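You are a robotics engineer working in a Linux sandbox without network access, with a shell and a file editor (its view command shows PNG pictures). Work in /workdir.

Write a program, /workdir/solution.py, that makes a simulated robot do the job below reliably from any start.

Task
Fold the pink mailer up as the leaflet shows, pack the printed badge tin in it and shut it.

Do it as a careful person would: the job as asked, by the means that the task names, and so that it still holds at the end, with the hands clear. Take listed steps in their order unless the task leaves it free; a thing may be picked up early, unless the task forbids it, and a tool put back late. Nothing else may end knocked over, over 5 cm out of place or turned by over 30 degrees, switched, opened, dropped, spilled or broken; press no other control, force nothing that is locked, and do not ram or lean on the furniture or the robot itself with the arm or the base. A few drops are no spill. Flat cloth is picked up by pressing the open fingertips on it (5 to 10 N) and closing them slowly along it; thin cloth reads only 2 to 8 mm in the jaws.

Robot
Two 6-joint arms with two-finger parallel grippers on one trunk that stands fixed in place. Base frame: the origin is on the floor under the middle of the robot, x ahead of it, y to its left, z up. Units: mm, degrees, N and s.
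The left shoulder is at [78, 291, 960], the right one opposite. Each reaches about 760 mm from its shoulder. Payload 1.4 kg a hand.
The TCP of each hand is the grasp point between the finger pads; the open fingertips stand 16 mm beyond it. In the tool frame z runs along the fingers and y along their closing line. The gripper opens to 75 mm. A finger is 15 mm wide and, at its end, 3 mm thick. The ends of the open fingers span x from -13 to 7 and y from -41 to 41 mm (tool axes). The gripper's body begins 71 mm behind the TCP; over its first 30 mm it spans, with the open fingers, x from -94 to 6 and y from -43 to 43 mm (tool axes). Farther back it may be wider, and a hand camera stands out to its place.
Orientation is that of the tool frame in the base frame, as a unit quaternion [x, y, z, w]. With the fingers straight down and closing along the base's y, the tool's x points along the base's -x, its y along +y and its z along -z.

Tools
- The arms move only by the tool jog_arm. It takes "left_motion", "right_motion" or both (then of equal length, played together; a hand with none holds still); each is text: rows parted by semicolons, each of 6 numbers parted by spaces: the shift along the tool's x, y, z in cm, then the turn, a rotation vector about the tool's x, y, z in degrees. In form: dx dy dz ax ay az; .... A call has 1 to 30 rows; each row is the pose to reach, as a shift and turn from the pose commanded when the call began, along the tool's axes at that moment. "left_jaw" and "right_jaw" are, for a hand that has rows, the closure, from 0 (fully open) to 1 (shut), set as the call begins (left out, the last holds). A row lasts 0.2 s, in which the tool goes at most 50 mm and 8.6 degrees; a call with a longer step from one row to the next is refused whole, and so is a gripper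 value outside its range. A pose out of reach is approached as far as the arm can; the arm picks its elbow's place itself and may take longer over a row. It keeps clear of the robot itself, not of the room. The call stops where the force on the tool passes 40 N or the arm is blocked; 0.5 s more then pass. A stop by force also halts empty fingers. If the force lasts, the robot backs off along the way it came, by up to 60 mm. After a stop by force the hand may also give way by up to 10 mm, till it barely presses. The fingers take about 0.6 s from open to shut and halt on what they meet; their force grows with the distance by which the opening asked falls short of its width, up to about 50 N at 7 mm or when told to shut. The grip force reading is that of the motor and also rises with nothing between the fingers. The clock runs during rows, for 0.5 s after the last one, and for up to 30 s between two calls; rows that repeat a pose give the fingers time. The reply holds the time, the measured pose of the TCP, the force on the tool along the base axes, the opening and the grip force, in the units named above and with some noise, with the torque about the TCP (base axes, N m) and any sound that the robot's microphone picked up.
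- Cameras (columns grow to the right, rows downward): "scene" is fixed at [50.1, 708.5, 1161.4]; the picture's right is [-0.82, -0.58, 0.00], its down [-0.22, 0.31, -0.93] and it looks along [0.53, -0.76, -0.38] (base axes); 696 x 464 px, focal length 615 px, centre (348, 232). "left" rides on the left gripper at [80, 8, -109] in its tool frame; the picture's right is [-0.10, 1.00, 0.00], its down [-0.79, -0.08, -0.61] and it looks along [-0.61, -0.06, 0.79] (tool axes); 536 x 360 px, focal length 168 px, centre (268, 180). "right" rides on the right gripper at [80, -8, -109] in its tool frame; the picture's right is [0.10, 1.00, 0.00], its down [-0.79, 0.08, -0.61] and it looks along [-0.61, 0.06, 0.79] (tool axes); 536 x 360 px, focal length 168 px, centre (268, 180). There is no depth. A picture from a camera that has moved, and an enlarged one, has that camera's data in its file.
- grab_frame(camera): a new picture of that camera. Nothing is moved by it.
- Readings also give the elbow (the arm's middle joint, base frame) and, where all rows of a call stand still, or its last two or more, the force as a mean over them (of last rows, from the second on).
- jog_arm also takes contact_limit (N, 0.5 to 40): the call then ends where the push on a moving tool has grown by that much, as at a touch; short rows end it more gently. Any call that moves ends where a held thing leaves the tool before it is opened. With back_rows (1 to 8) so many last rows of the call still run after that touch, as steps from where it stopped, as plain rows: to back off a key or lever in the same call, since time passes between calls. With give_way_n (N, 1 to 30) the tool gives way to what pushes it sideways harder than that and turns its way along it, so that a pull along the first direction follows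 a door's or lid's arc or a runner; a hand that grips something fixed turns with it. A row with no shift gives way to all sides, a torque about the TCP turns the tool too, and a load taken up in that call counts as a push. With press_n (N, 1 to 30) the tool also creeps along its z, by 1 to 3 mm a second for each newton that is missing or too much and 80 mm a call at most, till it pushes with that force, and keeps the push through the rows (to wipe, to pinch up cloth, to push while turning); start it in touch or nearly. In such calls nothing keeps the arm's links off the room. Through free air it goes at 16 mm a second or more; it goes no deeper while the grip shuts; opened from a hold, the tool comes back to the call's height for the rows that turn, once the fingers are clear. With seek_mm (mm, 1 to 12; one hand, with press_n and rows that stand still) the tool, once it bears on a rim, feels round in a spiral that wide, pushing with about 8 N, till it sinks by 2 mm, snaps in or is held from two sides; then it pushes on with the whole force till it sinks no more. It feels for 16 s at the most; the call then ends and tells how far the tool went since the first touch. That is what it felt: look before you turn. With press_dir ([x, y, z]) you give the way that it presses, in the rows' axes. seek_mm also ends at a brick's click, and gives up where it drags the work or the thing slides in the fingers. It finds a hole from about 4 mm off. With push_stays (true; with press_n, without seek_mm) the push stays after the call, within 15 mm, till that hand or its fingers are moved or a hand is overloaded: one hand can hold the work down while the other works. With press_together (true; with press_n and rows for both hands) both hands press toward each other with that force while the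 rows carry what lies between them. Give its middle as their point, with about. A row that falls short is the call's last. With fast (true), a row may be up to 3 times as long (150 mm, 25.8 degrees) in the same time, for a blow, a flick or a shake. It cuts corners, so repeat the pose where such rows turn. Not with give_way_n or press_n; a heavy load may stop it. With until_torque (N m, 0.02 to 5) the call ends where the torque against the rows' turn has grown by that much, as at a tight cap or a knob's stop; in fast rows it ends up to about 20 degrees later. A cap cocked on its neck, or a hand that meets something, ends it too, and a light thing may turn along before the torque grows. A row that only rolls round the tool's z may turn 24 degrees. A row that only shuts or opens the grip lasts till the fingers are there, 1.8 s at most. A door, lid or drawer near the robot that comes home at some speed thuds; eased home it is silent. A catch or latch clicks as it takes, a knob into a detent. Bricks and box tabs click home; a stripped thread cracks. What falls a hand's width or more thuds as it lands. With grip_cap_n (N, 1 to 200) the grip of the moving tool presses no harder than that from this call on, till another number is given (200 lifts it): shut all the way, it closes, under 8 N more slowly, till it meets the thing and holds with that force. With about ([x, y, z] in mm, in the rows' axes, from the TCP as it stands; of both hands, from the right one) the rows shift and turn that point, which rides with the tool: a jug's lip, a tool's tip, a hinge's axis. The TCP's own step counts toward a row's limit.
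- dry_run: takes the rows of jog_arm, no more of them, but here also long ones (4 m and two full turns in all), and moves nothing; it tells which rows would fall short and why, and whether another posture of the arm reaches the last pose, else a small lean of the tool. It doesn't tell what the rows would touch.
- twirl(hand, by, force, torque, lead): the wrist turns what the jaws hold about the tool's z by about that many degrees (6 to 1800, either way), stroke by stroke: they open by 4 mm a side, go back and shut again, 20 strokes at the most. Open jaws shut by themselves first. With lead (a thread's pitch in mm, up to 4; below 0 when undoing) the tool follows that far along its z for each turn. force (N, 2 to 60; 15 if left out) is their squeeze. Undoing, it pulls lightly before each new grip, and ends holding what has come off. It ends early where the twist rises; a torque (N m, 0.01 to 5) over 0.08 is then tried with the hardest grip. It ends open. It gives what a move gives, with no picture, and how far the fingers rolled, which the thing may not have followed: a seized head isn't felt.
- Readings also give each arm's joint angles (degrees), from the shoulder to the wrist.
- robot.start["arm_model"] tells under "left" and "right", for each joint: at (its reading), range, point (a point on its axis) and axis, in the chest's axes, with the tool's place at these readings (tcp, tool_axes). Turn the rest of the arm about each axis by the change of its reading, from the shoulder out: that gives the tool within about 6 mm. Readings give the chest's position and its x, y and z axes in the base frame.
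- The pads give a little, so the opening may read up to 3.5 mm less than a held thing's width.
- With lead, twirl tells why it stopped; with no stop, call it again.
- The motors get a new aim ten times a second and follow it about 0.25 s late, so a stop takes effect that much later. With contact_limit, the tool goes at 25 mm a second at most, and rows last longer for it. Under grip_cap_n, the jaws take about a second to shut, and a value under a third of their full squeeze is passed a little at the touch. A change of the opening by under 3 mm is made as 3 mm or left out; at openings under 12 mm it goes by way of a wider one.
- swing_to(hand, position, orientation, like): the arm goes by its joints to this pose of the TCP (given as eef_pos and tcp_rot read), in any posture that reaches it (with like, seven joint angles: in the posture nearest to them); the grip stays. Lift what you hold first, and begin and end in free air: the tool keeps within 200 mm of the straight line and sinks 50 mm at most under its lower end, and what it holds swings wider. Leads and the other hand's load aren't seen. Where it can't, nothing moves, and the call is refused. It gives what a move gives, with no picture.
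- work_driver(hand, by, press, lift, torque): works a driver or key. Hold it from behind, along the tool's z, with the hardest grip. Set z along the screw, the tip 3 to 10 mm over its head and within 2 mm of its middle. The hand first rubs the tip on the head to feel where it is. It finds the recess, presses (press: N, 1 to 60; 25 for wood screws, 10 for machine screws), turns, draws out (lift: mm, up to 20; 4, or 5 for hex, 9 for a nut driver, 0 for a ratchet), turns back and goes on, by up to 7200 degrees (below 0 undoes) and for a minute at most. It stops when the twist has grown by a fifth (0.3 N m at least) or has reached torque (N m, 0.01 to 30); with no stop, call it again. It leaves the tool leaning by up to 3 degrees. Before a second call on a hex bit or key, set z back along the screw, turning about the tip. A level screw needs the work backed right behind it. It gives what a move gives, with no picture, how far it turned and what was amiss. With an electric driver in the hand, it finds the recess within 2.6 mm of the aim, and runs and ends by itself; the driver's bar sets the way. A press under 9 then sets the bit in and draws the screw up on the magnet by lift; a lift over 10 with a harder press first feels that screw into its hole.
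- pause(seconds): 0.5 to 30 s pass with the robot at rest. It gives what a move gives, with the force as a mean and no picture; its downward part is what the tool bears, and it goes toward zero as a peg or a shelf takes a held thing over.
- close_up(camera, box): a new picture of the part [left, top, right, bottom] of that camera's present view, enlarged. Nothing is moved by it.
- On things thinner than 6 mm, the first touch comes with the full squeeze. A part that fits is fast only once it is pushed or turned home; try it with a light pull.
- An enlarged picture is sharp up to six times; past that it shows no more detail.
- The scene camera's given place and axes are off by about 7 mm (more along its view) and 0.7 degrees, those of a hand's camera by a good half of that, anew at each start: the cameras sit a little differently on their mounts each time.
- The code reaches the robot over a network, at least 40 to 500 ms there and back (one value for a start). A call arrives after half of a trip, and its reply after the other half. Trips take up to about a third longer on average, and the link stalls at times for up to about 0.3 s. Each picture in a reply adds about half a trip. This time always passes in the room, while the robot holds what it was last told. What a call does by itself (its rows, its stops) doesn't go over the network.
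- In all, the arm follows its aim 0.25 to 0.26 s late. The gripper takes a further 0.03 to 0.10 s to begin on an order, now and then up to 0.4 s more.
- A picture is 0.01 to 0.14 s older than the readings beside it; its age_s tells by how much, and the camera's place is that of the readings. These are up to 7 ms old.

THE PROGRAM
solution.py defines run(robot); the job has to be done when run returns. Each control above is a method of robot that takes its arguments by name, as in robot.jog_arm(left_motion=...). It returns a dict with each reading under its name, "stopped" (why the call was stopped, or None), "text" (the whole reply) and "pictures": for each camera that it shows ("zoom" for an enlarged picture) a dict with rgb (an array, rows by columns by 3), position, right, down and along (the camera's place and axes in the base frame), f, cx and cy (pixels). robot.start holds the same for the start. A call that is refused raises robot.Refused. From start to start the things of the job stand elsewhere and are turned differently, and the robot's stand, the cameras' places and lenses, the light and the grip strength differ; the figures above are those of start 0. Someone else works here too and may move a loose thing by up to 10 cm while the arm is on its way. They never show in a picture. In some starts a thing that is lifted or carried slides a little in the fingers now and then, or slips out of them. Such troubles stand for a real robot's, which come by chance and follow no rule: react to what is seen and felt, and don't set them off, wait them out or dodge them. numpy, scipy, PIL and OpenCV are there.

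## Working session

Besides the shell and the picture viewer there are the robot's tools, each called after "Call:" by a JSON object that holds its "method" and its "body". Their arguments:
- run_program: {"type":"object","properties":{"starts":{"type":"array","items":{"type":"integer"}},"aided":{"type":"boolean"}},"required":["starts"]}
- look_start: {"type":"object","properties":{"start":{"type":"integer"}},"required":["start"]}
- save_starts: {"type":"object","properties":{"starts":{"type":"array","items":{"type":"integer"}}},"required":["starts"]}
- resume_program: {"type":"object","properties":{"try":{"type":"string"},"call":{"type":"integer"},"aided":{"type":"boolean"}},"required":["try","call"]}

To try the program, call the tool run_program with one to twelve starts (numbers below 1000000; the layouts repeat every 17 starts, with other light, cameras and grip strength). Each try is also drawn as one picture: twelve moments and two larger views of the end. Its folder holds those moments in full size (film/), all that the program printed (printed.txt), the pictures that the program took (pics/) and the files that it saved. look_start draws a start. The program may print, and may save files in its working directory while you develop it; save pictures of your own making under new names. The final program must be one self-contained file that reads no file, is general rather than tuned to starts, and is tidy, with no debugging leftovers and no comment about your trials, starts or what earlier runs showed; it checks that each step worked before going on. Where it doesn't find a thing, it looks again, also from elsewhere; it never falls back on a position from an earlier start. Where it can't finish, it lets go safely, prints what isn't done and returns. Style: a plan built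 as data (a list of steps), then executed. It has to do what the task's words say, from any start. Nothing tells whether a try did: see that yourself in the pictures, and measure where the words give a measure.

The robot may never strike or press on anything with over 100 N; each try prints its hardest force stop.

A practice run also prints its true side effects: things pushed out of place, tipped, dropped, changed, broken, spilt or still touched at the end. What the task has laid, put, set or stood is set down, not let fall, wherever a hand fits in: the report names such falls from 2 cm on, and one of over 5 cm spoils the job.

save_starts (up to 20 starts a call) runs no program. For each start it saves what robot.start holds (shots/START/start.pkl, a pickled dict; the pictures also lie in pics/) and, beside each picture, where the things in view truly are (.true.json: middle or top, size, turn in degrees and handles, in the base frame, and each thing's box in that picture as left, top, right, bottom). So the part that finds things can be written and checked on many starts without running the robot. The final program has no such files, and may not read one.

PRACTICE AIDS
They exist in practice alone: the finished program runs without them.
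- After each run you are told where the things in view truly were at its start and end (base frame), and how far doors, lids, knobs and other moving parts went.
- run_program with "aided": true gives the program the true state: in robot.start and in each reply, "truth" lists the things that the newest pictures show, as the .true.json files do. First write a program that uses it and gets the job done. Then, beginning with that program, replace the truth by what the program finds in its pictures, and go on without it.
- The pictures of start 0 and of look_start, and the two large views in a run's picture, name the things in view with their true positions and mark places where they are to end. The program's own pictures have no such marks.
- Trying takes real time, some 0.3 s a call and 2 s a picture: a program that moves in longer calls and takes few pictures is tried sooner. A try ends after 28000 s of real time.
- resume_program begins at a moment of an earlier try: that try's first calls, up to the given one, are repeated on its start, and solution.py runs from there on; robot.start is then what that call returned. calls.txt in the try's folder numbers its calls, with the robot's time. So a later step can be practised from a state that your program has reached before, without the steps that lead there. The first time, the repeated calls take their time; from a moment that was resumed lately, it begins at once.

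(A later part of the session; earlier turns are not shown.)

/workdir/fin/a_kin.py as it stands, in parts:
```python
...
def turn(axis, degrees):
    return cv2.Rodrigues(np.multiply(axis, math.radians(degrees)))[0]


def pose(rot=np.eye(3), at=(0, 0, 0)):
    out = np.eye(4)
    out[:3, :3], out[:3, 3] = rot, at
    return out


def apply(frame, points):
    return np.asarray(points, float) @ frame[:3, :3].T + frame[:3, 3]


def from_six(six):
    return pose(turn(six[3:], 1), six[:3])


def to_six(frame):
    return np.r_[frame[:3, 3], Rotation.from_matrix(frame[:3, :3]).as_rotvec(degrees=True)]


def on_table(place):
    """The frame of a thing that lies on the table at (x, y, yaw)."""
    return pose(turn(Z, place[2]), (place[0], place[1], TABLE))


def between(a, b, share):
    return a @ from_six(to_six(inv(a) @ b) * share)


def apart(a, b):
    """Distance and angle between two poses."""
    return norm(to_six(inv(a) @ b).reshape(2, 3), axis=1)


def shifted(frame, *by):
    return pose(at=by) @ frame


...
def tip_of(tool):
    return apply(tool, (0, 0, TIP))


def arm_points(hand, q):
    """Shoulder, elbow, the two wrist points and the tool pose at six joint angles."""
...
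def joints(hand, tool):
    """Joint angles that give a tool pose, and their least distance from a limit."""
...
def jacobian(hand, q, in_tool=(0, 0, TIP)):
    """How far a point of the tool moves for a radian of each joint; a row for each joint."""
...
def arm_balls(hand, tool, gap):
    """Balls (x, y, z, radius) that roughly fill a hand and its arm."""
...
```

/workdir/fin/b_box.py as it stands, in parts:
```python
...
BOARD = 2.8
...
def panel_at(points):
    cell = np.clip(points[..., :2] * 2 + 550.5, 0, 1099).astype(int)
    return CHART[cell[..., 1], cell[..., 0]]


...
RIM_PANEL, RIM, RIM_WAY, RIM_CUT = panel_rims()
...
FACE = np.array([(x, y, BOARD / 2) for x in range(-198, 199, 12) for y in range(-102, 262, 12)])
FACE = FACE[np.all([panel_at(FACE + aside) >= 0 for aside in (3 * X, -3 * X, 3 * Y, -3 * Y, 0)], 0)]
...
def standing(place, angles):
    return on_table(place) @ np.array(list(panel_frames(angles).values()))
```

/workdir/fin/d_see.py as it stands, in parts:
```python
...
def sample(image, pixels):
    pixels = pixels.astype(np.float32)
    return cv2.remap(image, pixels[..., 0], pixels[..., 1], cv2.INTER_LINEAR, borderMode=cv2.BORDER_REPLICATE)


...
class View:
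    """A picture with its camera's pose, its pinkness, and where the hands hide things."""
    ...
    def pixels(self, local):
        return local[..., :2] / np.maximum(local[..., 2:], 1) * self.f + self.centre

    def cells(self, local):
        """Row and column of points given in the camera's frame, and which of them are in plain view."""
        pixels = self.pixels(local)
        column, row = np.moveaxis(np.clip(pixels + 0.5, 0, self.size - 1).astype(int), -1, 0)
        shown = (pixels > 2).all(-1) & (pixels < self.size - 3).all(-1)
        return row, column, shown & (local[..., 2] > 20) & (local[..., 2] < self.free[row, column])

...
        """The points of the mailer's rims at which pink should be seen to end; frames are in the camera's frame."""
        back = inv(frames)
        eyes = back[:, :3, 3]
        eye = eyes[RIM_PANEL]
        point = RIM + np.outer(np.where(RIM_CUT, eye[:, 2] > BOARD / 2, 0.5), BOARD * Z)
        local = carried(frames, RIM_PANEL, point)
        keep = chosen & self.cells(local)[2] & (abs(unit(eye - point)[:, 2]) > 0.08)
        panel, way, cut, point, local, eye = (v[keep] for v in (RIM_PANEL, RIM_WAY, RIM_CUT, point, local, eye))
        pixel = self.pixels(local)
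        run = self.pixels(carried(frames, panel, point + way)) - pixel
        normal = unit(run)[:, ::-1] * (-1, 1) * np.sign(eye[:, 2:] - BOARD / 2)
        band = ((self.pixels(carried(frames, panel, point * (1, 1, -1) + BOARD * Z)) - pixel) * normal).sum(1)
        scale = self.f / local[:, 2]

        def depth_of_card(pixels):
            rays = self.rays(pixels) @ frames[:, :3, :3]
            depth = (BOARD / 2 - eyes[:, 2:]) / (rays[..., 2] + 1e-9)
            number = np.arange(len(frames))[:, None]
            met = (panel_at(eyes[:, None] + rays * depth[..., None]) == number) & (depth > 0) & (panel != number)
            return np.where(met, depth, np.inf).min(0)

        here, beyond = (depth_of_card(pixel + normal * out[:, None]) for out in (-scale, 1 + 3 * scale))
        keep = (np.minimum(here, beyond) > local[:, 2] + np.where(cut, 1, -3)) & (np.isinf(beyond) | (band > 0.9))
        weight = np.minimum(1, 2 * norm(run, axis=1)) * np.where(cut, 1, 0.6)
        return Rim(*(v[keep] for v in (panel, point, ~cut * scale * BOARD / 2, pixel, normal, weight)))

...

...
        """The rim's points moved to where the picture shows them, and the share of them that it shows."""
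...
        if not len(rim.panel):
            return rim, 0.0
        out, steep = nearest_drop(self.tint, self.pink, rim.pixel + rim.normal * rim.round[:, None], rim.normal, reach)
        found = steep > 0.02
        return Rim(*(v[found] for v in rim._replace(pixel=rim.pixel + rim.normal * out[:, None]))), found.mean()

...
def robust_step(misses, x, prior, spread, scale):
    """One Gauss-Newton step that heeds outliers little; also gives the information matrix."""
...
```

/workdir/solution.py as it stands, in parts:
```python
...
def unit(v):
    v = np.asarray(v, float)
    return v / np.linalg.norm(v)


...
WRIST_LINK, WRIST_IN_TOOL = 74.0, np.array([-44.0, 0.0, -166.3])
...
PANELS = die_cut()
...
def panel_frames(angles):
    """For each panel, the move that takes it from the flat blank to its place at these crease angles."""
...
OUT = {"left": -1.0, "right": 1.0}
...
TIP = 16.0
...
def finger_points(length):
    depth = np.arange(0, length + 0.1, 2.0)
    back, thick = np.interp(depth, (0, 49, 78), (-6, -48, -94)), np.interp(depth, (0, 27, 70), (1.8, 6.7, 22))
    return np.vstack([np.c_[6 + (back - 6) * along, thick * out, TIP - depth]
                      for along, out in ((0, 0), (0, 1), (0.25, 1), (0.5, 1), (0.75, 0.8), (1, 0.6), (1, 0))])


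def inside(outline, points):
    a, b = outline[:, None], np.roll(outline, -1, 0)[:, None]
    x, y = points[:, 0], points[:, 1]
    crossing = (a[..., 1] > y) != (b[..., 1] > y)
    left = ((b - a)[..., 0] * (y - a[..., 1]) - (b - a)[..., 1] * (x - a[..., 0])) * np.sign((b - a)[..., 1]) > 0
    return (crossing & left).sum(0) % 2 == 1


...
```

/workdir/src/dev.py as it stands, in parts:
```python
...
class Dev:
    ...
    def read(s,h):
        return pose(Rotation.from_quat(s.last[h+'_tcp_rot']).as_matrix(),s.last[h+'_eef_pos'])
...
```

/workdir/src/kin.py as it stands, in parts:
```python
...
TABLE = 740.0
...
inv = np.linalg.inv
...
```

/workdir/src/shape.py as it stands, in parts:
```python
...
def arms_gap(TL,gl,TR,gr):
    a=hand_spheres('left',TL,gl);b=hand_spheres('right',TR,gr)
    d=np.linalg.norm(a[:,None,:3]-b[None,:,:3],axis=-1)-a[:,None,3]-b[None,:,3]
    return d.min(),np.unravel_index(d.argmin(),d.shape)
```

```bash
cd /workdir; cat > fin/c_arm.py <<'E'
# ---------------------------------------------------------------- moving the arms

STIFFNESS = np.array([80, 80, 80, 10, 10, 10.0])
PLAY, DROP = np.array([0.17, 0, 0, 0, 0.05, 0.04]), np.array([0, 0, 0, 0.11, 0.07, 0])
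# An arm's errors: its joints' offsets, their sag under the hand's weight, the shoulder's shift, the camera's mount.
OFFSET, SAG, SHIFT, MOUNT = slice(0, 6), slice(6, 12), slice(12, 15), slice(15, 21)
ERRORS = np.r_[np.zeros(7), 0.11, 0.1, 0.33, 0.29, np.zeros(10)]
ERRORS_SPREAD = np.array([0.5, 1, 1, 2, 2, 2, 0.01, 0.08, 0.08, 0.2, 0.2, 0.01, 6, 6, 2, 3, 3, 3, 0.4, 0.4, 0.4])
Move = namedtuple("Move", "path gap push", defaults=(None, None, None))
Shot = namedtuple("Shot", "hand q way mount picture")


class Setback(Exception):
    """A step did not go as it should."""


def weight_levers(hand, q):
    return jacobian(hand, q, (-40, 0, -115)) @ -Z / 100


def bend(hand, q, way, errors):
    """By how much the joints truly differ from their readings, having last turned the given ways."""
    levers = weight_levers(hand, q)
    return errors[OFFSET] + errors[SAG] * levers + DROP * np.tanh(30 * levers) - PLAY * way


def true_tool(hand, q, way, errors):
    return shifted(arm_points(hand, q + bend(hand, q, way, errors))[-1], *errors[SHIFT])


def true_camera(shot, errors):
    return true_tool(shot.hand, shot.q, shot.way, errors) @ shot.mount @ from_six(errors[MOUNT])


class Arm:
    """One arm: where it is truly meant to be and how it pushes, and the orders that bring that about."""

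    def __init__(self, hand, reply):
        self.hand, self.errors, self.way, self.push = hand, ERRORS, np.zeros(6), np.zeros(3)
        self.take(reply)
        self.settle()

    def take(self, reply):
        rot = Rotation.from_quat(reply[self.hand + "_tcp_rot"]).as_matrix()
        self.reading = pose(rot, reply[self.hand + "_eef_pos"])
        self.q = joints(self.hand, self.reading)[0]
        self.gap = reply[self.hand + "_finger_gap"]

    def settle(self):
        self.ordered, self.aim, self.push = self.reading, self.tool, np.zeros(3)

    @property
    def tool(self):
        return true_tool(self.hand, self.q, self.way, self.errors)

    def solve(self, tool):
        return joints(self.hand, shifted(tool, *-self.errors[SHIFT]))

    def order(self, tool, push):
        """The pose to ask for so that the soft, rubbing joints bring the tool here and push so hard."""
        q = self.solve(tool)[0]
        self.way = np.clip(self.way + (q - self.solve(self.aim)[0]) / 0.08, -1, 1)
        friction = np.r_[0.26, 0.22 * abs(weight_levers(self.hand, q)[1:3]), 0.45, 0.45, 0.42]
        load = np.degrees(jacobian(self.hand, q) @ push / 1000 / STIFFNESS)
        asked = q - bend(self.hand, q, self.way, self.errors) + friction * self.way + load
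        self.ordered, self.aim, self.push = arm_points(self.hand, asked)[-1], tool, push
        return self.ordered


def padded(items, count):
    return list(items) + [items[-1]] * (count - len(items))


class Rig:
    """The robot, moved by true poses in the base frame."""

    def __init__(self, robot):
        self.robot, self.clicks = robot, 0
        self.arms = {hand: Arm(hand, robot.start) for hand in HANDS}

    def call(self, control, hands, **arguments):
        reply = control(**arguments)
        self.clicks += sum(line.count("click") for line in reply["text"].splitlines() if line.startswith("heard"))
        for arm in self.arms.values():
            arm.take(reply)
        trouble = reply["stopped"] or "".join(line for line in reply["text"].splitlines() if "out of reach" in line)
        if trouble:
            for hand in hands:
                self.arms[hand].settle()
            raise Setback(trouble)

    def play(self, moves, mm=20, **options):
        """Takes one hand or both along paths, by at most so many millimetres a row, with a push for each pose."""
        count = max(3 if move.path is None else len(move.path) for move in moves.values())
        courses = {}
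        for hand, (path, _, push) in moves.items():
            arm = self.arms[hand]
            pushes = np.reshape(arm.push if push is None else push, (-1, 3))
            courses[hand] = ([arm.aim] + padded(path or [arm.aim], count), [arm.push] + padded(pushes, count))
        rows = []
        for i in range(count):
            parts = int(max(max(*apart(*path[i:i + 2]) / (mm, 6.5), norm(push[i + 1] - push[i]) / 2.5)
                            for path, push in courses.values())) + 1
            rows += [{hand: (between(*path[i:i + 2], t), push[i] + (push[i + 1] - push[i]) * t)
                      for hand, (path, push) in courses.items()} for t in np.arange(1, parts + 1) / parts]
        orders = [{hand: self.arms[hand].ordered for hand in moves}]
        for row in rows:
            last, order = orders[-1], {hand: self.arms[hand].order(*row[hand]) for hand in moves}
            parts = int(max(max(apart(last[hand], order[hand]) / (48, 8.4)) for hand in moves)) + 1
            orders += [{hand: between(last[hand], order[hand], (k + 1) / parts) for hand in moves} for k in range(parts)]
        options.update({hand + "_jaw": float(1 - move.gap / FULL_GAP)
                        for hand, move in moves.items() if move.gap is not None})
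        for first in range(0, len(orders) - 1, 30):
            for hand in moves:
                sixes = [to_six(inv(orders[first][hand]) @ order[hand]) for order in orders[first + 1:first + 31]]
                options[hand + "_motion"] = ";".join(
                    " ".join(f"{v:.4f}" for v in (*six[:3] / 10, *six[3:])) for six in sixes)
            self.call(self.robot.jog_arm, moves, **options)

    def anchor(self, hand):
        """Orders a free hand to where it is, so that later rows count from a known pose."""
        arm = self.arms[hand]
        arm.settle()
        self.call(self.robot.swing_to, [hand], hand=hand, position=arm.ordered[:3, 3].tolist(),
                  orientation=Rotation.from_matrix(arm.ordered[:3, :3]).as_quat().tolist())

    def shoot(self, hand):
        arm, picture = self.arms[hand], self.robot.grab_frame(camera=hand)["pictures"][hand]
        axes = Rotation.from_matrix(np.column_stack([picture[key] for key in ("right", "down", "along")]))
        return Shot(hand, arm.q, arm.way, inv(arm.reading) @ pose(axes.as_matrix(), picture["position"]), picture)

    def view(self, shot):
        balls = np.vstack([arm_balls(hand, arm.tool, arm.gap) for hand, arm in self.arms.items()])
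        return View(shot.picture, true_camera(shot, self.arms[shot.hand].errors), balls)


E
cat > fin/e_find.py <<'E'
# ---------------------------------------------------------------- finding things, and the arms' errors

CELL = 4.0
GROUND = np.mgrid[0:900:CELL, -560:720:CELL].transpose(1, 2, 0)
Sighting = namedtuple("Sighting", "shot camera weight")


def from_above(view, image, ground, height):
    """A picture's values at points of a level plane, and where it shows them."""
    local = apply(inv(view.camera), np.insert(ground, 2, TABLE + height, axis=-1))
    return sample(image, view.pixels(local)), view.cells(local)[2]


def find_blank(views):
    """The rough place of the flat blank: where its shape covers most pink and least else."""
    votes, count = 0, 0.5
    for view in views:
        pink, shown = from_above(view, view.pink, GROUND, BOARD)
        votes, count = votes + np.sign(pink - 0.1) * shown, count + shown
    around = np.mgrid[-280:281:CELL, -280:281:CELL].transpose(1, 2, 0)
    fits = []
    for yaw in range(-270, 90, 4):
        shape = (panel_at(around @ turn(Z, yaw)[:2, :2]) >= 0).astype(np.float32)
        score = cv2.filter2D((votes / count).astype(np.float32), -1, shape / shape.sum(), borderType=cv2.BORDER_CONSTANT)
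        fits.append((score.max(), *GROUND.reshape(-1, 2)[score.argmax()], yaw))
    if max(fits)[0] < 0.25:
        raise Setback("the flat mailer is not to be seen")
    return np.array(max(fits)[1:])


def sight_blank(shot, view, place):
    """The camera's pose in the frame of the flat blank, from the blank's rim alone; None if it doesn't fit."""
    flat, x = standing(place, {}), np.zeros(6)
    for reach in (24, 18, 13, 9, 6, 4, 3, 2, 2):
        rim, share = view.match(inv(view.camera @ from_six(x)) @ flat, reach, outermost=True)
        x, information = robust_step(lambda x: view.misses(inv(view.camera @ from_six(x)) @ flat, rim),
                                     x, np.zeros(6), np.repeat([30.0, 5.0], 3), reach / 8)
    if share < 0.8 or len(rim.panel) < 70:
        return None
    doubt = inv(information) + np.diag(np.repeat([0.3, 0.1], 3) ** 2)
    return Sighting(shot, inv(on_table(place)) @ view.camera @ from_six(x), inv(np.linalg.cholesky(doubt)))


def fit_errors(rounds, places):
    """Both arms' errors from rounds of sightings, the blank's place in each round, and the misfit of the last."""
    size = 2 * len(ERRORS)

    def misses(x):
        errors = dict(zip(HANDS, x[:size].reshape(2, -1)))
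        parts = [(errors[hand] - ERRORS) / ERRORS_SPREAD for hand in HANDS]
        for sightings, place in zip(rounds, x[size:].reshape(-1, 3)):
            parts += [weight @ to_six(inv(on_table(place) @ camera) @ true_camera(shot, errors[shot.hand]))
                      for shot, camera, weight in sightings]
        return np.concatenate(parts)

    fit = least_squares(misses, np.r_[ERRORS, ERRORS, np.ravel(places)], method="lm", ftol=1e-3)
    misfit = np.sqrt(np.mean(fit.fun[-6 * len(rounds[-1]):] ** 2))
    return dict(zip(HANDS, fit.x[:size].reshape(2, -1))), list(fit.x[size:].reshape(-1, 3)), misfit


E
python3 - <<'E'
import re
p='/workdir/fin/d_see.py'; s=open(p).read()
s=s.replace('''    def match(self, frames, reach):
        """The rim's points moved to where the picture shows them, and the share of them that it shows."""
        rim = self.rim(frames)
''','''    def match(self, frames, reach, chosen=True):
        """The rim's points moved to where the picture shows them, and the share of them that it shows."""
        rim = self.rim(frames, chosen)
''').replace("    def rim(self, frames):","    def rim(self, frames, chosen=True):").replace("keep = self.cells(local)[2] & (abs","keep = chosen & self.cells(local)[2] & (abs")
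open(p,'w').write(s)
p='/workdir/fin/e_find.py'; s=open(p).read()
s=s.replace("reach, outermost=True)","reach, RIM_OUTERMOST)"); open(p,'w').write(s)
p='/workdir/fin/b_box.py'; s=open(p).read()
s=s.replace("FACE = np.array([(x, y","RIM_OUTERMOST = RIM_CUT & (panel_at(RIM + 9 * np.cross(RIM_WAY, Z)) < 0) & (RIM_PANEL > 0)\nFACE = np.array([(x, y",1); open(p,'w').write(s)
E
cat > tmp/t2.py <<'E'
import glob,pickle,time,sys
exec(''.join(open(f'fin/{n}.py').read() for n in ('a_kin','b_box','c_arm','d_see','e_find')))
np.set_printoptions(precision=2,suppress=True,linewidth=200)
def load(f,h):
    p=pickle.load(open(f,'rb')); C=pose(Rotation.from_matrix(np.column_stack([p['right'],p['down'],p['along']])).as_matrix(),p['position'])
    q=joints(h,p['read'][h])[0]; s=Shot(h,q,np.sign(joints(h,p['cmd'][h])[0]-q),inv(p['read'][h])@C,p)
    return s,View(p,true_camera(s,ERRORS),np.vstack([arm_balls(k,p['read'][k],0) for k in HANDS]))
for run in ('10','27'):
    D=[load(f'runs/007_start{run}/{h}{k:02d}.pkl',h) for k in range(20) for h in HANDS]
    t=time.time(); pl=find_blank([v for s,v in D[:4]]); print(pl,time.time()-t)
    S=[sight_blank(s,v,pl) for s,v in D]; print(sum(s is None for s in S),time.time()-t); S=[s for s in S if s]
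    E,P,m=fit_errors([S],[pl]); print(E,P,m,time.time()-t)
    for n in (8,12,16,24):
        e,p,m=fit_errors([S[:n]],[pl])
        d=np.array([tip_of(inv(on_table(p[0]))@true_tool(s.hand,s.q,s.way,e[s.hand]))-tip_of(inv(on_table(P[0]))@true_tool(s.hand,s.q,s.way,E[s.hand])) for s,v in D])
        print(n,m,np.sqrt((d**2).mean(0)),abs(d).max(0))
E
python3 tmp/t2.py
```

```text
[344.  56. -94.] 0.29397153854370117
0 0.7402186393737793
{'left': array([ 0.4 , -0.66, -0.18, -1.12,  0.47,  1.31,  0.  ,  0.13,  0.11,  0.25,  0.29, -0.  , -6.38,  1.76, -0.7 ,  3.37, -0.7 , -1.5 ,  0.37,  0.12, -0.14]), 'right': array([-0.06, -0.32,  0.04,  2.18,  0.28,  1.17,  0.  ,  0.04,  0.12,  0.44,  0.3 , -0.  ,  6.38, -1.76, -0.33,  3.28, -0.52, -4.5 ,  0.1 , -0.26, -0.32])} [array([345.  ,  51.16, -93.07])] 1.0332971984382346 2.479745864868164
8 0.5139739682218463 [0.83 0.52 0.99] [1.49 1.06 1.97]
12 0.7447319952482192 [0.48 0.37 0.76] [0.87 0.75 1.34]
16 0.7061768190394576 [0.5  0.38 0.88] [0.82 0.84 1.46]
24 0.9420103934840189 [0.24 0.2  0.54] [0.5  0.42 0.86]
[348.  64. -94.] 0.3054652214050293
0 0.7435934543609619
{'left': array([ 0.36, -0.66, -0.13, -1.11,  0.45,  1.18,  0.  ,  0.13,  0.1 ,  0.25,  0.24, -0.  , -6.01,  1.13, -0.73, -0.66, -2.03, -2.9 ,  0.08, -0.2 , -0.18]), 'right': array([-0.08, -0.43, -0.  ,  2.3 ,  0.28,  0.74,  0.  ,  0.06,  0.12,  0.48,  0.44, -0.  ,  6.01, -1.13, -0.85,  2.88, -1.37,  0.84,  0.37, -0.12, -0.11])} [array([347.41,  51.89, -93.03])] 1.1183268605538912 2.346621513366699
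8 0.5254880827940219 [0.9  0.44 1.06] [1.62 1.11 1.54]
12 0.7752257366844304 [0.56 0.44 0.83] [1.45 0.89 1.71]
16 0.7813158953087327 [0.49 0.35 0.89] [1.14 0.74 1.59]
24 0.9788900049828372 [0.18 0.2  0.48] [0.38 0.41 0.9 ]
```

```bash
cd /workdir; cat > fin/f_touch.py <<'E'
# ---------------------------------------------------------------- tool poses in the mailer's frame

UPRIGHT = np.array([[0.0, -1, 0], [-1, 0, 0], [0, 0, -1]])


def attitude(hand, tilt=0.0, lean=0.0, spin=0.0):
    """Tool axes: the wrist tilted to the hand's side and leant to the front, the camera spun from the front outward."""
    return turn(X, lean) @ turn(Y, OUT[hand] * tilt) @ turn(Z, OUT[hand] * spin) @ UPRIGHT


def at_tip(rot, point, gap=0.0, toward=None, corner=0.0):
    """The tool pose that puts the middle of the fingertips, or the tip on the given side, at a point."""
    aside = 0.0 if toward is None else np.sign(rot[:, 1] @ toward) * gap / 2
    return pose(rot, np.asarray(point, float) - rot @ (corner, aside, TIP))


def stance(hand, out, y, z, tilt, lean, spin):
    return at_tip(attitude(hand, tilt, lean, spin), (OUT[hand] * out, y, z))


def touch(panels, angles, spot, rot, length):
    """The tool pose at which the shut fingers' last part just touches the outside of panels that lie in one plane."""
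    frame = panel_frames(angles)[panels[0]]
    tool, finger = at_tip(rot, apply(frame, (*spot, 0))), finger_points(length)
    points = apply(inv(frame) @ tool, np.vstack([finger, finger * (1, -1, 1)]))
    over = np.any([inside(PANELS[name].outline, points) for name in panels], 0)
    return shifted(tool, *-points[over, 2].max(initial=0.0) * frame[:3, 2])


def astride(panel, angles, spot, rot):
    """The tool pose, as near to an attitude as can be, with the fingertips on either side of a spot of a panel."""
    frame = panel_frames(angles)[panel]
    across = frame[:3, 2] * np.sign(frame[:3, 2] @ rot[:, 1])
    along = unit(rot[:, 2] - across * (across @ rot[:, 2]))
    return at_tip(np.column_stack([np.cross(across, along), across, along]), apply(frame, (*spot, BOARD / 2)))


def riding(panel, angles, tool):
    """Gives, for any crease angles, the pose of a tool that is fixed to a panel as it is at these."""
    grip = inv(panel_frames(angles)[panel]) @ tool
    return lambda later: panel_frames(later)[panel] @ grip


E
cat > tmp/survey.py <<'E'
BENCH=(370,70,-90)
SURVEY=[(200,-20,200,0,5,60),(150,-20,180,25,20,90),(130,10,150,30,-10,20),(150,10,150,5,25,0),(170,-30,120,35,-8,100),(210,0,120,-10,12,80)]
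def run(robot):
    import pickle
    rig=Rig(robot); out=[]
    for h in HANDS: rig.anchor(h)
    for s in SURVEY:
        rig.play({h:Move([on_table(BENCH)@stance(h,*s)]*2,0) for h in HANDS},mm=40)
        balls=np.vstack([arm_balls(hand, arm.tool, arm.gap) for hand, arm in rig.arms.items()])
        out+=[(tuple(rig.shoot(h)),balls,to_six(inv(rig.arms[h].aim)@rig.arms[h].tool)) for h in HANDS]
    pickle.dump(out,open('survey.pkl','wb'))
E
cat fin/[a-f]_*.py tmp/survey.py > solution.py; cat > tmp/t3.py <<'E'
exec(open('solution.py').read()+open('src/shape.py').read())
np.set_printoptions(precision=0,suppress=True,linewidth=200)
for s in SURVEY:
    T={h:on_table(BENCH)@stance(h,*s) for h in HANDS}
    print(*[(joints(h,T[h])[0],round(joints(h,T[h])[1]),round(apply(T[h],WRIST_IN_TOOL)[0]),round(apply(T[h],(88,0,-120))[0])) for h in HANDS],round(arms_gap(T['left'],0,T['right'],0)[0]))
E
python3 tmp/t3.py
```

```text
(array([ 13.,   6., 104.,  66.,  91., -47.]), 22, 356, 294) (array([ 35.,  19.,  88.,  69.,  93., -25.]), 19, 356, 294) 201
(array([ 11., -14., 131.,  39.,  69., -79.]), 39, 287, 321) (array([ 39.,  -2., 121.,  30.,  82., -54.]), 54, 287, 321) 194
(array([  3.,  31.,  88.,  69.,  59., -16.]), 19, 449, 316) (array([23., 35., 82., 60., 59.,  6.]), 28, 449, 316) 232
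(array([ 13.,   0., 123.,  31.,  90.,  12.]), 52, 343, 243) (array([ 36.,  13., 108.,  35., 100.,  33.]), 53, 343, 243) 231
(array([  -2.,   14.,  116.,   60.,   55., -102.]), 16, 357, 364) (array([ 24.,  14., 115.,  42.,  55., -71.]), 46, 357, 364) 274
(array([ 19.,   9., 122.,  40., 103., -61.]), 48, 342, 324) (array([ 40.,  25., 102.,  51., 105., -40.]), 37, 342, 324) 160
```

Call:
{"method": "run_program", "body": {"starts": [0,1,2,3,4,5,6,7,8,9,11,12]}}

```text
start 0: the program ran to its end; ended at 21 s after 20 calls; force stops 0; side effects: none; picture: runs/048_start0/film.png
truly, at the start (base frame, mm): pink mailer middle [453.0, 84.0, 741.0], turned -43.0 degrees; printed badge tin middle [498.0, -179.0, 752.0], turned 51.0 degrees; pink mailer inside top [455.0, 87.0, 743.0], turned -43.0 degrees; pink mailer left front ear middle [313.0, 102.0, 741.0], turned to -0.0 degrees (shut 90.0, open 0.0); pink mailer left wall top middle [343.0, 186.0, 741.0], turned to 0.0 degrees (shut 90.0, open 0.0); pink mailer left inner wall middle [321.0, 206.0, 741.0], turned to 0.0 degrees (shut 90.0, open 0.0); pink mailer left outer wall middle [365.0, 166.0, 741.0], turned to -0.0 degrees (shut 90.0, open 0.0); pink mailer left back ear middle [424.0, 222.0, 741.0], turned to 0.0 degrees (shut 90.0, open 0.0); pink mailer front wall middle [396.0, 23.0, 741.0], turned to 0.0 degrees (shut 90.0, open 0.0); pink mailer back wall middle [509.0, 145.0, 741.0], turned to -0.0 degrees (shut 90.0, open 0.0); pink mailer left lid wing middle [491.0, 274.0, 741.0], turned to 0.0 degrees (shut 90.0, open 0.0); pink mailer lid middle [564.0, 205.0, 741.0], turned to -0.0 degrees (shut 90.0, open 0.0); pink mailer right front ear middle [481.0, -54.0, 741.0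], turned to -0.0 degrees (shut 90.0, open 0.0); pink mailer right outer wall middle [541.0, 2.0, 741.0], turned to -0.0 degrees (shut 90.0, open 0.0); pink mailer right back ear middle [592.0, 66.0, 741.0], turned to 0.0 degrees (shut 90.0, open 0.0); pink mailer right wall top middle [563.0, -18.0, 741.0], turned to 0.0 degrees (shut 90.0, open 0.0)
truly, at the end (base frame, mm): pink mailer middle [453.0, 84.0, 741.0], turned -43.0 degrees; printed badge tin middle [498.0, -179.0, 752.0], turned 51.0 degrees; pink mailer inside top [455.0, 87.0, 743.0], turned -43.0 degrees; pink mailer left back ear middle [424.0, 222.0, 741.0], turned to 0.0 degrees (shut 90.0, open 0.0); pink mailer left inner wall middle [321.0, 206.0, 741.0], turned to 0.0 degrees (shut 90.0, open 0.0); pink mailer left wall top middle [343.0, 186.0, 741.0], turned to 0.0 degrees (shut 90.0, open 0.0); pink mailer left outer wall middle [365.0, 166.0, 741.0], turned to -0.0 degrees (shut 90.0, open 0.0); pink mailer left lid wing middle [491.0, 274.0, 741.0], turned to 0.0 degrees (shut 90.0, open 0.0); pink mailer right front ear middle [481.0, -54.0, 741.0], turned to -0.0 degrees (shut 90.0, open 0.0); pink mailer front wall middle [396.0, 23.0, 741.0], turned to 0.0 degrees (shut 90.0, open 0.0); pink mailer left front ear middle [313.0, 102.0, 741.0], turned to -0.0 degrees (shut 90.0, open 0.0); pink mailer back wall middle [509.0, 145.0, 741.0], turned to -0.0 degrees (shut 90.0, open 0.0); pink mailer lid middle [564.0, 205.0, 741.0], turned to -0.0 degrees (shut 90.0, open 0.0); pink mailer right outer wall middle [541.0, 2.0, 741.0], turned to -0.0 degrees (shut 90.0, open 0.0); pink mailer right wall top middle [563.0, -18.0, 741.0], turned to 0.0 degrees (shut 90.0, open 0.0); pink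 mailer right inner wall middle [584.0, -38.0, 741.0], turned to 0.0 degrees (shut 90.0, open 0.0)
truly, parts that move: pink mailer left front ear turns from 90 (shut) to 0 (open) degrees: -0 at the start, -0 to -0 on the way, -0 at the end; pink mailer left wall top turns from 90 (shut) to 0 (open) degrees: 0 at the start, 0 to 0 on the way, 0 at the end; pink mailer left inner wall turns from 90 (shut) to 0 (open) degrees: 0 at the start, 0 to 0 on the way, 0 at the end; pink mailer left outer wall turns from 90 (shut) to 0 (open) degrees: -0 at the start, -0 to -0 on the way, -0 at the end; pink mailer left back ear turns from 90 (shut) to 0 (open) degrees: 0 at the start, 0 to 0 on the way, 0 at the end; pink mailer front wall turns from 90 (shut) to 0 (open) degrees: 0 at the start, 0 to 0 on the way, 0 at the end; pink mailer back wall turns from 90 (shut) to 0 (open) degrees: -0 at the start, -0 to -0 on the way, -0 at the end; pink mailer left lid wing turns from 90 (shut) to 0 (open) degrees: 0 at the start, 0 to 0 on the way, 0 at the end

start 1: the program ran to its end; ended at 20 s after 20 calls; force stops 0; side effects: none; picture: runs/048_start1/film.png
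truly, at the start (base frame, mm): pink mailer middle [372.0, 339.0, 741.0], turned -60.0 degrees; printed badge tin middle [361.0, -11.0, 752.0], turned -26.0 degrees; pink mailer inside top [375.0, 341.0, 743.0], turned -60.0 degrees; pink mailer left inner wall middle [282.0, 494.0, 741.0], turned to 0.0 degrees (shut 90.0, open 0.0); pink mailer left wall top middle [296.0, 469.0, 741.0], turned to 0.0 degrees (shut 90.0, open 0.0); pink mailer right front ear middle [359.0, 199.0, 741.0], turned to -0.0 degrees (shut 90.0, open 0.0); pink mailer left outer wall middle [311.0, 443.0, 741.0], turned to -0.0 degrees (shut 90.0, open 0.0); pink mailer left front ear middle [243.0, 397.0, 741.0], turned to -0.0 degrees (shut 90.0, open 0.0); pink mailer left back ear middle [385.0, 479.0, 741.0], turned to 0.0 degrees (shut 90.0, open 0.0); pink mailer right inner wall middle [462.0, 184.0, 741.0], turned to 0.0 degrees (shut 90.0, open 0.0); small yellow t-shirt middle [347.0, 858.0, 775.0], its own corners (two of the hem, then the upper outer ends) [[269.0, 851.0, 745.0], [341.0, 861.0, 745.0], [398.0, 757.0, 745.0], [293.0, 933.0, 745.0]], the middle of its top edge [432.0, 834.0, 749.0], 21% lying open; pink mailer right wall top middle [447.0, 210.0, 741.0], turned to 0.0 degrees (shut 90.0, open 0.0); pink mailer right outer wall middle [432.0, 236.0, 741.0], turned to -0.0 degrees (shut 90.0, open 0.0); pink mailer front wall middle [300.0, 298.0, 741.0], turned to 0.0 degrees (shut 90.0, open 0.0); pink mailer left lid wing middle [464.0, 510.0, 741.0], turned to 0.0 degrees (shut 90.0, open 0.0); shirt tote middle [452.0, 845.0, 770.0], turned -90.0 degrees
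truly, at the end (base frame, mm): pink mailer middle [372.0, 339.0, 741.0], turned -60.0 degrees; printed badge tin middle [361.0, -11.0, 752.0], turned -26.0 degrees; pink mailer inside top [375.0, 341.0, 743.0], turned -60.0 degrees; pink mailer front wall middle [300.0, 298.0, 741.0], turned to 0.0 degrees (shut 90.0, open 0.0); pink mailer right outer wall middle [432.0, 236.0, 741.0], turned to -0.0 degrees (shut 90.0, open 0.0); pink mailer right front ear middle [359.0, 199.0, 741.0], turned to -0.0 degrees (shut 90.0, open 0.0); pink mailer right wall top middle [447.0, 210.0, 741.0], turned to 0.0 degrees (shut 90.0, open 0.0); pink mailer back wall middle [444.0, 381.0, 741.0], turned to -0.0 degrees (shut 90.0, open 0.0); pink mailer right inner wall middle [462.0, 184.0, 741.0], turned to 0.0 degrees (shut 90.0, open 0.0); pink mailer right back ear middle [500.0, 281.0, 741.0], turned to 0.0 degrees (shut 90.0, open 0.0); pink mailer left front ear middle [243.0, 397.0, 741.0], turned to -0.0 degrees (shut 90.0, open 0.0); pink mailer left outer wall middle [311.0, 443.0, 741.0], turned to -0.0 degrees (shut 90.0, open 0.0); pink mailer left back ear middle [385.0, 479.0, 741.0], turned to 0.0 degrees (shut 90.0, open 0.0); pink mailer right lid wing middle [566.0, 335.0, 741.0], turned to 0.0 degrees (shut 90.0, open 0.0); pink mailer lid middle [514.0, 422.0, 741.0], turned to -0.0 degrees (shut 90.0, open 0.0); pink mailer left wall top middle [296.0, 469.0, 741.0], turned to 0.0 degrees (shut 90.0, open 0.0)
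truly, parts that move: pink mailer left inner wall turns from 90 (shut) to 0 (open) degrees: 0 at the start, 0 to 0 on the way, 0 at the end; pink mailer left wall top turns from 90 (shut) to 0 (open) degrees: 0 at the start, 0 to 0 on the way, 0 at the end; pink mailer right front ear turns from 90 (shut) to 0 (open) degrees: -0 at the start, -0 to -0 on the way, -0 at the end; pink mailer left outer wall turns from 90 (shut) to 0 (open) degrees: -0 at the start, -0 to -0 on the way, -0 at the end; pink mailer left front ear turns from 90 (shut) to 0 (open) degrees: -0 at the start, -0 to -0 on the way, -0 at the end; pink mailer left back ear turns from 90 (shut) to 0 (open) degrees: 0 at the start, 0 to 0 on the way, 0 at the end; pink mailer right inner wall turns from 90 (shut) to 0 (open) degrees: 0 at the start, 0 to 0 on the way, 0 at the end; pink mailer right wall top turns from 90 (shut) to 0 (open) degrees: 0 at the start, 0 to 0 on the way, 0 at the end

start 2: the program ran to its end; ended at 20 s after 20 calls; force stops 0; side effects: none; picture: runs/048_start2/film.png
truly, at the start (base frame, mm): pink mailer middle [308.0, 65.0, 741.0], turned 16.0 degrees; printed badge tin middle [326.0, -163.0, 752.0], turned 158.0 degrees; pink mailer inside top [306.0, 69.0, 743.0], turned 16.0 degrees; pink mailer right back ear middle [395.0, 176.0, 741.0], turned to 0.0 degrees (shut 90.0, open 0.0); pink mailer back wall middle [285.0, 145.0, 741.0], turned to -0.0 degrees (shut 90.0, open 0.0); pink mailer right lid wing middle [359.0, 252.0, 741.0], turned to 0.0 degrees (shut 90.0, open 0.0); pink mailer right outer wall middle [423.0, 99.0, 741.0], turned to -0.0 degrees (shut 90.0, open 0.0); pink mailer right wall top middle [452.0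, 107.0, 741.0], turned to 0.0 degrees (shut 90.0, open 0.0); pink mailer lid middle [262.0, 223.0, 741.0], turned to -0.0 degrees (shut 90.0, open 0.0); pink mailer right inner wall middle [480.0, 115.0, 741.0], turned to 0.0 degrees (shut 90.0, open 0.0); pink mailer right front ear middle [440.0, 19.0, 741.0], turned to -0.0 degrees (shut 90.0, open 0.0); pink mailer front wall middle [331.0, -14.0, 741.0], turned to 0.0 degrees (shut 90.0, open 0.0); pink mailer tuck flap middle [240.0, 298.0, 741.0], turned to -0.0 degrees (shut 90.0, open 0.0); pink mailer left back ear middle [175.0, 112.0, 741.0], turned to 0.0 degrees (shut 90.0, open 0.0); pink mailer left lid wing middle [164.0, 196.0, 741.0], turned to 0.0 degrees (shut 90.0, open 0.0); pink mailer left outer wall middle [192.0, 32.0, 741.0], turned to -0.0 degrees (shut 90.0, open 0.0)
truly, at the end (base frame, mm): pink mailer middle [308.0, 65.0, 741.0], turned 16.0 degrees; printed badge tin middle [326.0, -163.0, 752.0], turned 158.0 degrees; pink mailer inside top [306.0, 69.0, 743.0], turned 16.0 degrees; pink mailer right lid wing middle [359.0, 252.0, 741.0], turned to 0.0 degrees (shut 90.0, open 0.0); pink mailer right back ear middle [395.0, 176.0, 741.0], turned to 0.0 degrees (shut 90.0, open 0.0); pink mailer lid middle [262.0, 223.0, 741.0], turned to -0.0 degrees (shut 90.0, open 0.0); pink mailer tuck flap middle [240.0, 298.0, 741.0], turned to -0.0 degrees (shut 90.0, open 0.0); pink mailer front wall middle [331.0, -14.0, 741.0], turned to 0.0 degrees (shut 90.0, open 0.0); pink mailer back wall middle [285.0, 145.0, 741.0], turned to -0.0 degrees (shut 90.0, open 0.0); pink mailer left front ear middle [220.0, -45.0, 741.0], turned to -0.0 degrees (shut 90.0, open 0.0); pink mailer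 right front ear middle [440.0, 19.0, 741.0], turned to -0.0 degrees (shut 90.0, open 0.0); pink mailer right outer wall middle [423.0, 99.0, 741.0], turned to -0.0 degrees (shut 90.0, open 0.0); pink mailer right wall top middle [452.0, 107.0, 741.0], turned to 0.0 degrees (shut 90.0, open 0.0); pink mailer right inner wall middle [480.0, 115.0, 741.0], turned to 0.0 degrees (shut 90.0, open 0.0); pink mailer left lid wing middle [164.0, 196.0, 741.0], turned to 0.0 degrees (shut 90.0, open 0.0); pink mailer left outer wall middle [192.0, 32.0, 741.0], turned to -0.0 degrees (shut 90.0, open 0.0)
truly, parts that move: pink mailer right back ear turns from 90 (shut) to 0 (open) degrees: 0 at the start, 0 to 0 on the way, 0 at the end; pink mailer back wall turns from 90 (shut) to 0 (open) degrees: -0 at the start, -0 to -0 on the way, -0 at the end; pink mailer right lid wing turns from 90 (shut) to 0 (open) degrees: 0 at the start, 0 to 0 on the way, 0 at the end; pink mailer right outer wall turns from 90 (shut) to 0 (open) degrees: -0 at the start, -0 to -0 on the way, -0 at the end; pink mailer right wall top turns from 90 (shut) to 0 (open) degrees: 0 at the start, 0 to 0 on the way, 0 at the end; pink mailer lid turns from 90 (shut) to 0 (open) degrees: -0 at the start, -0 to -0 on the way, -0 at the end; pink mailer right inner wall turns from 90 (shut) to 0 (open) degrees: 0 at the start, 0 to 0 on the way, 0 at the end; pink mailer right front ear turns from 90 (shut) to 0 (open) degrees: -0 at the start, -0 to -0 on the way, -0 at the end

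start 3: the program ran to its end; ended at 26 s after 20 calls; force stops 0; side effects: none; picture: runs/048_start3/film.png
truly, at the start (base frame, mm): pink mailer middle [467.0, 47.0, 741.0], turned 45.0 degrees; printed badge tin middle [502.0, -166.0, 752.0], turned 76.0 degrees; pink mailer inside top [464.0, 49.0, 743.0], turned 45.0 degrees; pink mailer left lid wing middle [278.0, 93.0, 741.0], turned to 0.0 degrees (shut 90.0, open 0.0); pink mailer lid middle [351.0, 163.0, 741.0], turned to -0.0 degrees (shut 90.0, open 0.0); pink mailer left back ear middle [328.0, 24.0, 741.0], turned to 0.0 degrees (shut 90.0, open 0.0); pink mailer back wall middle [408.0, 106.0, 741.0], turned to -0.0 degrees (shut 90.0, open 0.0); pink mailer tuck flap middle [296.0, 218.0, 741.0], turned to -0.0 degrees (shut 90.0, open 0.0); pink mailer right lid wing middle [422.0, 235.0, 741.0], turned to 0.0 degrees (shut 90.0, open 0.0); pink mailer left outer wall middle [382.0, -38.0, 741.0], turned to -0.0 degrees (shut 90.0, open 0.0); pink mailer left wall top middle [360.0, -59.0, 741.0], turned to 0.0 degrees (shut 90.0, open 0.0); pink mailer right back ear middle [491.0, 185.0, 741.0], turned to 0.0 degrees (shut 90.0, open 0.0); pink mailer left inner wall middle [340.0, -80.0, 741.0], turned to 0.0 degrees (shut 90.0, open 0.0); pink mailer right outer wall middle [552.0, 131.0, 741.0], turned to -0.0 degrees (shut 90.0, open 0.0); pink mailer left front ear middle [443.0, -92.0, 741.0], turned to -0.0 degrees (shut 90.0, open 0.0); pink mailer front wall middle [525.0, -12.0, 741.0], turned to 0.0 degrees (shut 90.0, open 0.0)
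truly, at the end (base frame, mm): pink mailer middle [467.0, 47.0, 741.0], turned 45.0 degrees; printed badge tin middle [502.0, -166.0, 752.0], turned 76.0 degrees; pink mailer inside top [464.0, 49.0, 743.0], turned 45.0 degrees; pink mailer left inner wall middle [340.0, -80.0, 741.0], turned to 0.0 degrees (shut 90.0, open 0.0); pink mailer right lid wing middle [422.0, 235.0, 741.0], turned to 0.0 degrees (shut 90.0, open 0.0); pink mailer left wall top middle [360.0, -59.0, 741.0], turned to 0.0 degrees (shut 90.0, open 0.0); pink mailer left front ear middle [443.0, -92.0, 741.0], turned to -0.0 degrees (shut 90.0, open 0.0); pink mailer left outer wall middle [382.0, -38.0, 741.0], turned to -0.0 degrees (shut 90.0, open 0.0); pink mailer tuck flap middle [296.0, 218.0, 741.0], turned to -0.0 degrees (shut 90.0, open 0.0); pink mailer lid middle [351.0, 163.0, 741.0], turned to -0.0 degrees (shut 90.0, open 0.0); pink mailer right back ear middle [491.0, 185.0, 741.0], turned to 0.0 degrees (shut 90.0, open 0.0); pink mailer left back ear middle [328.0, 24.0, 741.0], turned to 0.0 degrees (shut 90.0, open 0.0); pink mailer back wall middle [408.0, 106.0, 741.0], turned to -0.0 degrees (shut 90.0, open 0.0); pink mailer front wall middle [525.0, -12.0, 741.0], turned to 0.0 degrees (shut 90.0, open 0.0); pink mailer left lid wing middle [278.0, 93.0, 741.0], turned to 0.0 degrees (shut 90.0, open 0.0); pink mailer right outer wall middle [552.0, 131.0, 741.0], turned to -0.0 degrees (shut 90.0, open 0.0)
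truly, parts that move: pink mailer left lid wing turns from 90 (shut) to 0 (open) degrees: 0 at the start, 0 to 0 on the way, 0 at the end; pink mailer lid turns from 90 (shut) to 0 (open) degrees: -0 at the start, -0 to -0 on the way, -0 at the end; pink mailer left back ear turns from 90 (shut) to 0 (open) degrees: 0 at the start, 0 to 0 on the way, 0 at the end; pink mailer back wall turns from 90 (shut) to 0 (open) degrees: -0 at the start, -0 to -0 on the way, -0 at the end; pink mailer tuck flap turns from 90 (shut) to 0 (open) degrees: -0 at the start, -0 to -0 on the way, -0 at the end; pink mailer right lid wing turns from 90 (shut) to 0 (open) degrees: 0 at the start, 0 to 0 on the way, 0 at the end; pink mailer left outer wall turns from 90 (shut) to 0 (open) degrees: -0 at the start, -0 to -0 on the way, -0 at the end; pink mailer left wall top turns from 90 (shut) to 0 (open) degrees: 0 at the start, 0 to 0 on the way, 0 at the end

start 4: the program ran to its end; ended at 20 s after 20 calls; force stops 0; side effects: none; picture: runs/048_start4/film.png
truly, at the start (base frame, mm): pink mailer middle [369.0, 231.0, 741.0], turned 35.0 degrees; printed badge tin middle [361.0, -168.0, 752.0], turned 177.0 degrees; pink mailer inside top [366.0, 234.0, 743.0], turned 35.0 degrees; pink mailer left front ear middle [321.0, 98.0, 741.0], turned to -0.0 degrees (shut 90.0, open 0.0); pink mailer back wall middle [321.0, 299.0, 741.0], turned to -0.0 degrees (shut 90.0, open 0.0); pink mailer left inner wall middle [222.0, 128.0, 741.0], turned to 0.0 degrees (shut 90.0, open 0.0); pink mailer left back ear middle [228.0, 232.0, 741.0], turned to 0.0 degrees (shut 90.0, open 0.0); pink mailer left outer wall middle [270.0, 162.0, 741.0], turned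 to -0.0 degrees (shut 90.0, open 0.0); pink mailer left wall top middle [246.0, 145.0, 741.0], turned to 0.0 degrees (shut 90.0, open 0.0); pink mailer lid middle [275.0, 366.0, 741.0], turned to -0.0 degrees (shut 90.0, open 0.0); pink mailer front wall middle [416.0, 163.0, 741.0], turned to 0.0 degrees (shut 90.0, open 0.0); pink mailer right back ear middle [416.0, 363.0, 741.0], turned to 0.0 degrees (shut 90.0, open 0.0); pink mailer left lid wing middle [191.0, 309.0, 741.0], turned to 0.0 degrees (shut 90.0, open 0.0); pink mailer right outer wall middle [467.0, 299.0, 741.0], turned to -0.0 degrees (shut 90.0, open 0.0); pink mailer right lid wing middle [357.0, 424.0, 741.0], turned to 0.0 degrees (shut 90.0, open 0.0); pink mailer right wall top middle [492.0, 316.0, 741.0], turned to 0.0 degrees (shut 90.0, open 0.0)
truly, at the end (base frame, mm): pink mailer middle [369.0, 231.0, 741.0], turned 35.0 degrees; printed badge tin middle [361.0, -168.0, 752.0], turned 177.0 degrees; pink mailer inside top [366.0, 234.0, 743.0], turned 35.0 degrees; pink mailer back wall middle [321.0, 299.0, 741.0], turned to -0.0 degrees (shut 90.0, open 0.0); pink mailer right back ear middle [416.0, 363.0, 741.0], turned to 0.0 degrees (shut 90.0, open 0.0); pink mailer right outer wall middle [467.0, 299.0, 741.0], turned to -0.0 degrees (shut 90.0, open 0.0); pink mailer front wall middle [416.0, 163.0, 741.0], turned to 0.0 degrees (shut 90.0, open 0.0); pink mailer right wall top middle [492.0, 316.0, 741.0], turned to 0.0 degrees (shut 90.0, open 0.0); pink mailer lid middle [275.0, 366.0, 741.0], turned to -0.0 degrees (shut 90.0, open 0.0); pink mailer left back ear middle [228.0, 232.0, 741.0], turned to 0.0 degrees (shut 90.0, open 0.0); pink mailer right front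 ear middle [509.0, 229.0, 741.0], turned to -0.0 degrees (shut 90.0, open 0.0); pink mailer left outer wall middle [270.0, 162.0, 741.0], turned to -0.0 degrees (shut 90.0, open 0.0); pink mailer right lid wing middle [357.0, 424.0, 741.0], turned to 0.0 degrees (shut 90.0, open 0.0); pink mailer right inner wall middle [516.0, 333.0, 741.0], turned to 0.0 degrees (shut 90.0, open 0.0); pink mailer left wall top middle [246.0, 145.0, 741.0], turned to 0.0 degrees (shut 90.0, open 0.0); pink mailer left lid wing middle [191.0, 309.0, 741.0], turned to 0.0 degrees (shut 90.0, open 0.0)
truly, parts that move: pink mailer left front ear turns from 90 (shut) to 0 (open) degrees: -0 at the start, -0 to -0 on the way, -0 at the end; pink mailer back wall turns from 90 (shut) to 0 (open) degrees: -0 at the start, -0 to -0 on the way, -0 at the end; pink mailer left inner wall turns from 90 (shut) to 0 (open) degrees: 0 at the start, 0 to 0 on the way, 0 at the end; pink mailer left back ear turns from 90 (shut) to 0 (open) degrees: 0 at the start, 0 to 0 on the way, 0 at the end; pink mailer left outer wall turns from 90 (shut) to 0 (open) degrees: -0 at the start, -0 to -0 on the way, -0 at the end; pink mailer left wall top turns from 90 (shut) to 0 (open) degrees: 0 at the start, 0 to 0 on the way, 0 at the end; pink mailer lid turns from 90 (shut) to 0 (open) degrees: -0 at the start, -0 to -0 on the way, -0 at the end; pink mailer front wall turns from 90 (shut) to 0 (open) degrees: 0 at the start, 0 to 0 on the way, 0 at the end

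start 5: the program ran to its end; ended at 22 s after 20 calls; force stops 0; side effects: none; picture: runs/048_start5/film.png
truly, at the start (base frame, mm): pink mailer middle [353.0, 272.0, 741.0], turned -94.0 degrees; printed badge tin middle [410.0, -36.0, 752.0], turned -76.0 degrees; pink mailer inside top [357.0, 272.0, 743.0], turned -94.0 degrees; pink mailer left front ear middle [280.0, 393.0, 741.0], turned to -0.0 degrees (shut 90.0, open 0.0); pink mailer front wall middle [270.0, 278.0, 741.0], turned to 0.0 degrees (shut 90.0, open 0.0); pink mailer left outer wall middle [362.0, 392.0, 741.0], turned to -0.0 degrees (shut 90.0, open 0.0); pink mailer left wall top middle [364.0, 422.0, 741.0], turned to 0.0 degrees (shut 90.0, open 0.0); pink mailer left inner wall middle [366.0, 451.0, 741.0], turned to 0.0 degrees (shut 90.0, open 0.0); pink mailer right front ear middle [263.0, 164.0, 741.0], turned to -0.0 degrees (shut 90.0, open 0.0); pink mailer left back ear middle [443.0, 381.0, 741.0], turned to 0.0 degrees (shut 90.0, open 0.0); pink mailer back wall middle [436.0, 266.0, 741.0], turned to -0.0 degrees (shut 90.0, open 0.0); pink mailer right outer wall middle [344.0, 153.0, 741.0], turned to -0.0 degrees (shut 90.0, open 0.0); pink mailer right wall top middle [342.0, 123.0, 741.0], turned to 0.0 degrees (shut 90.0, open 0.0); pink mailer right back ear middle [426.0, 152.0, 741.0], turned to 0.0 degrees (shut 90.0, open 0.0); pink mailer right inner wall middle [340.0, 94.0, 741.0], turned to 0.0 degrees (shut 90.0, open 0.0); pink mailer left lid wing middle [525.0, 361.0, 741.0], turned to 0.0 degrees (shut 90.0, open 0.0)
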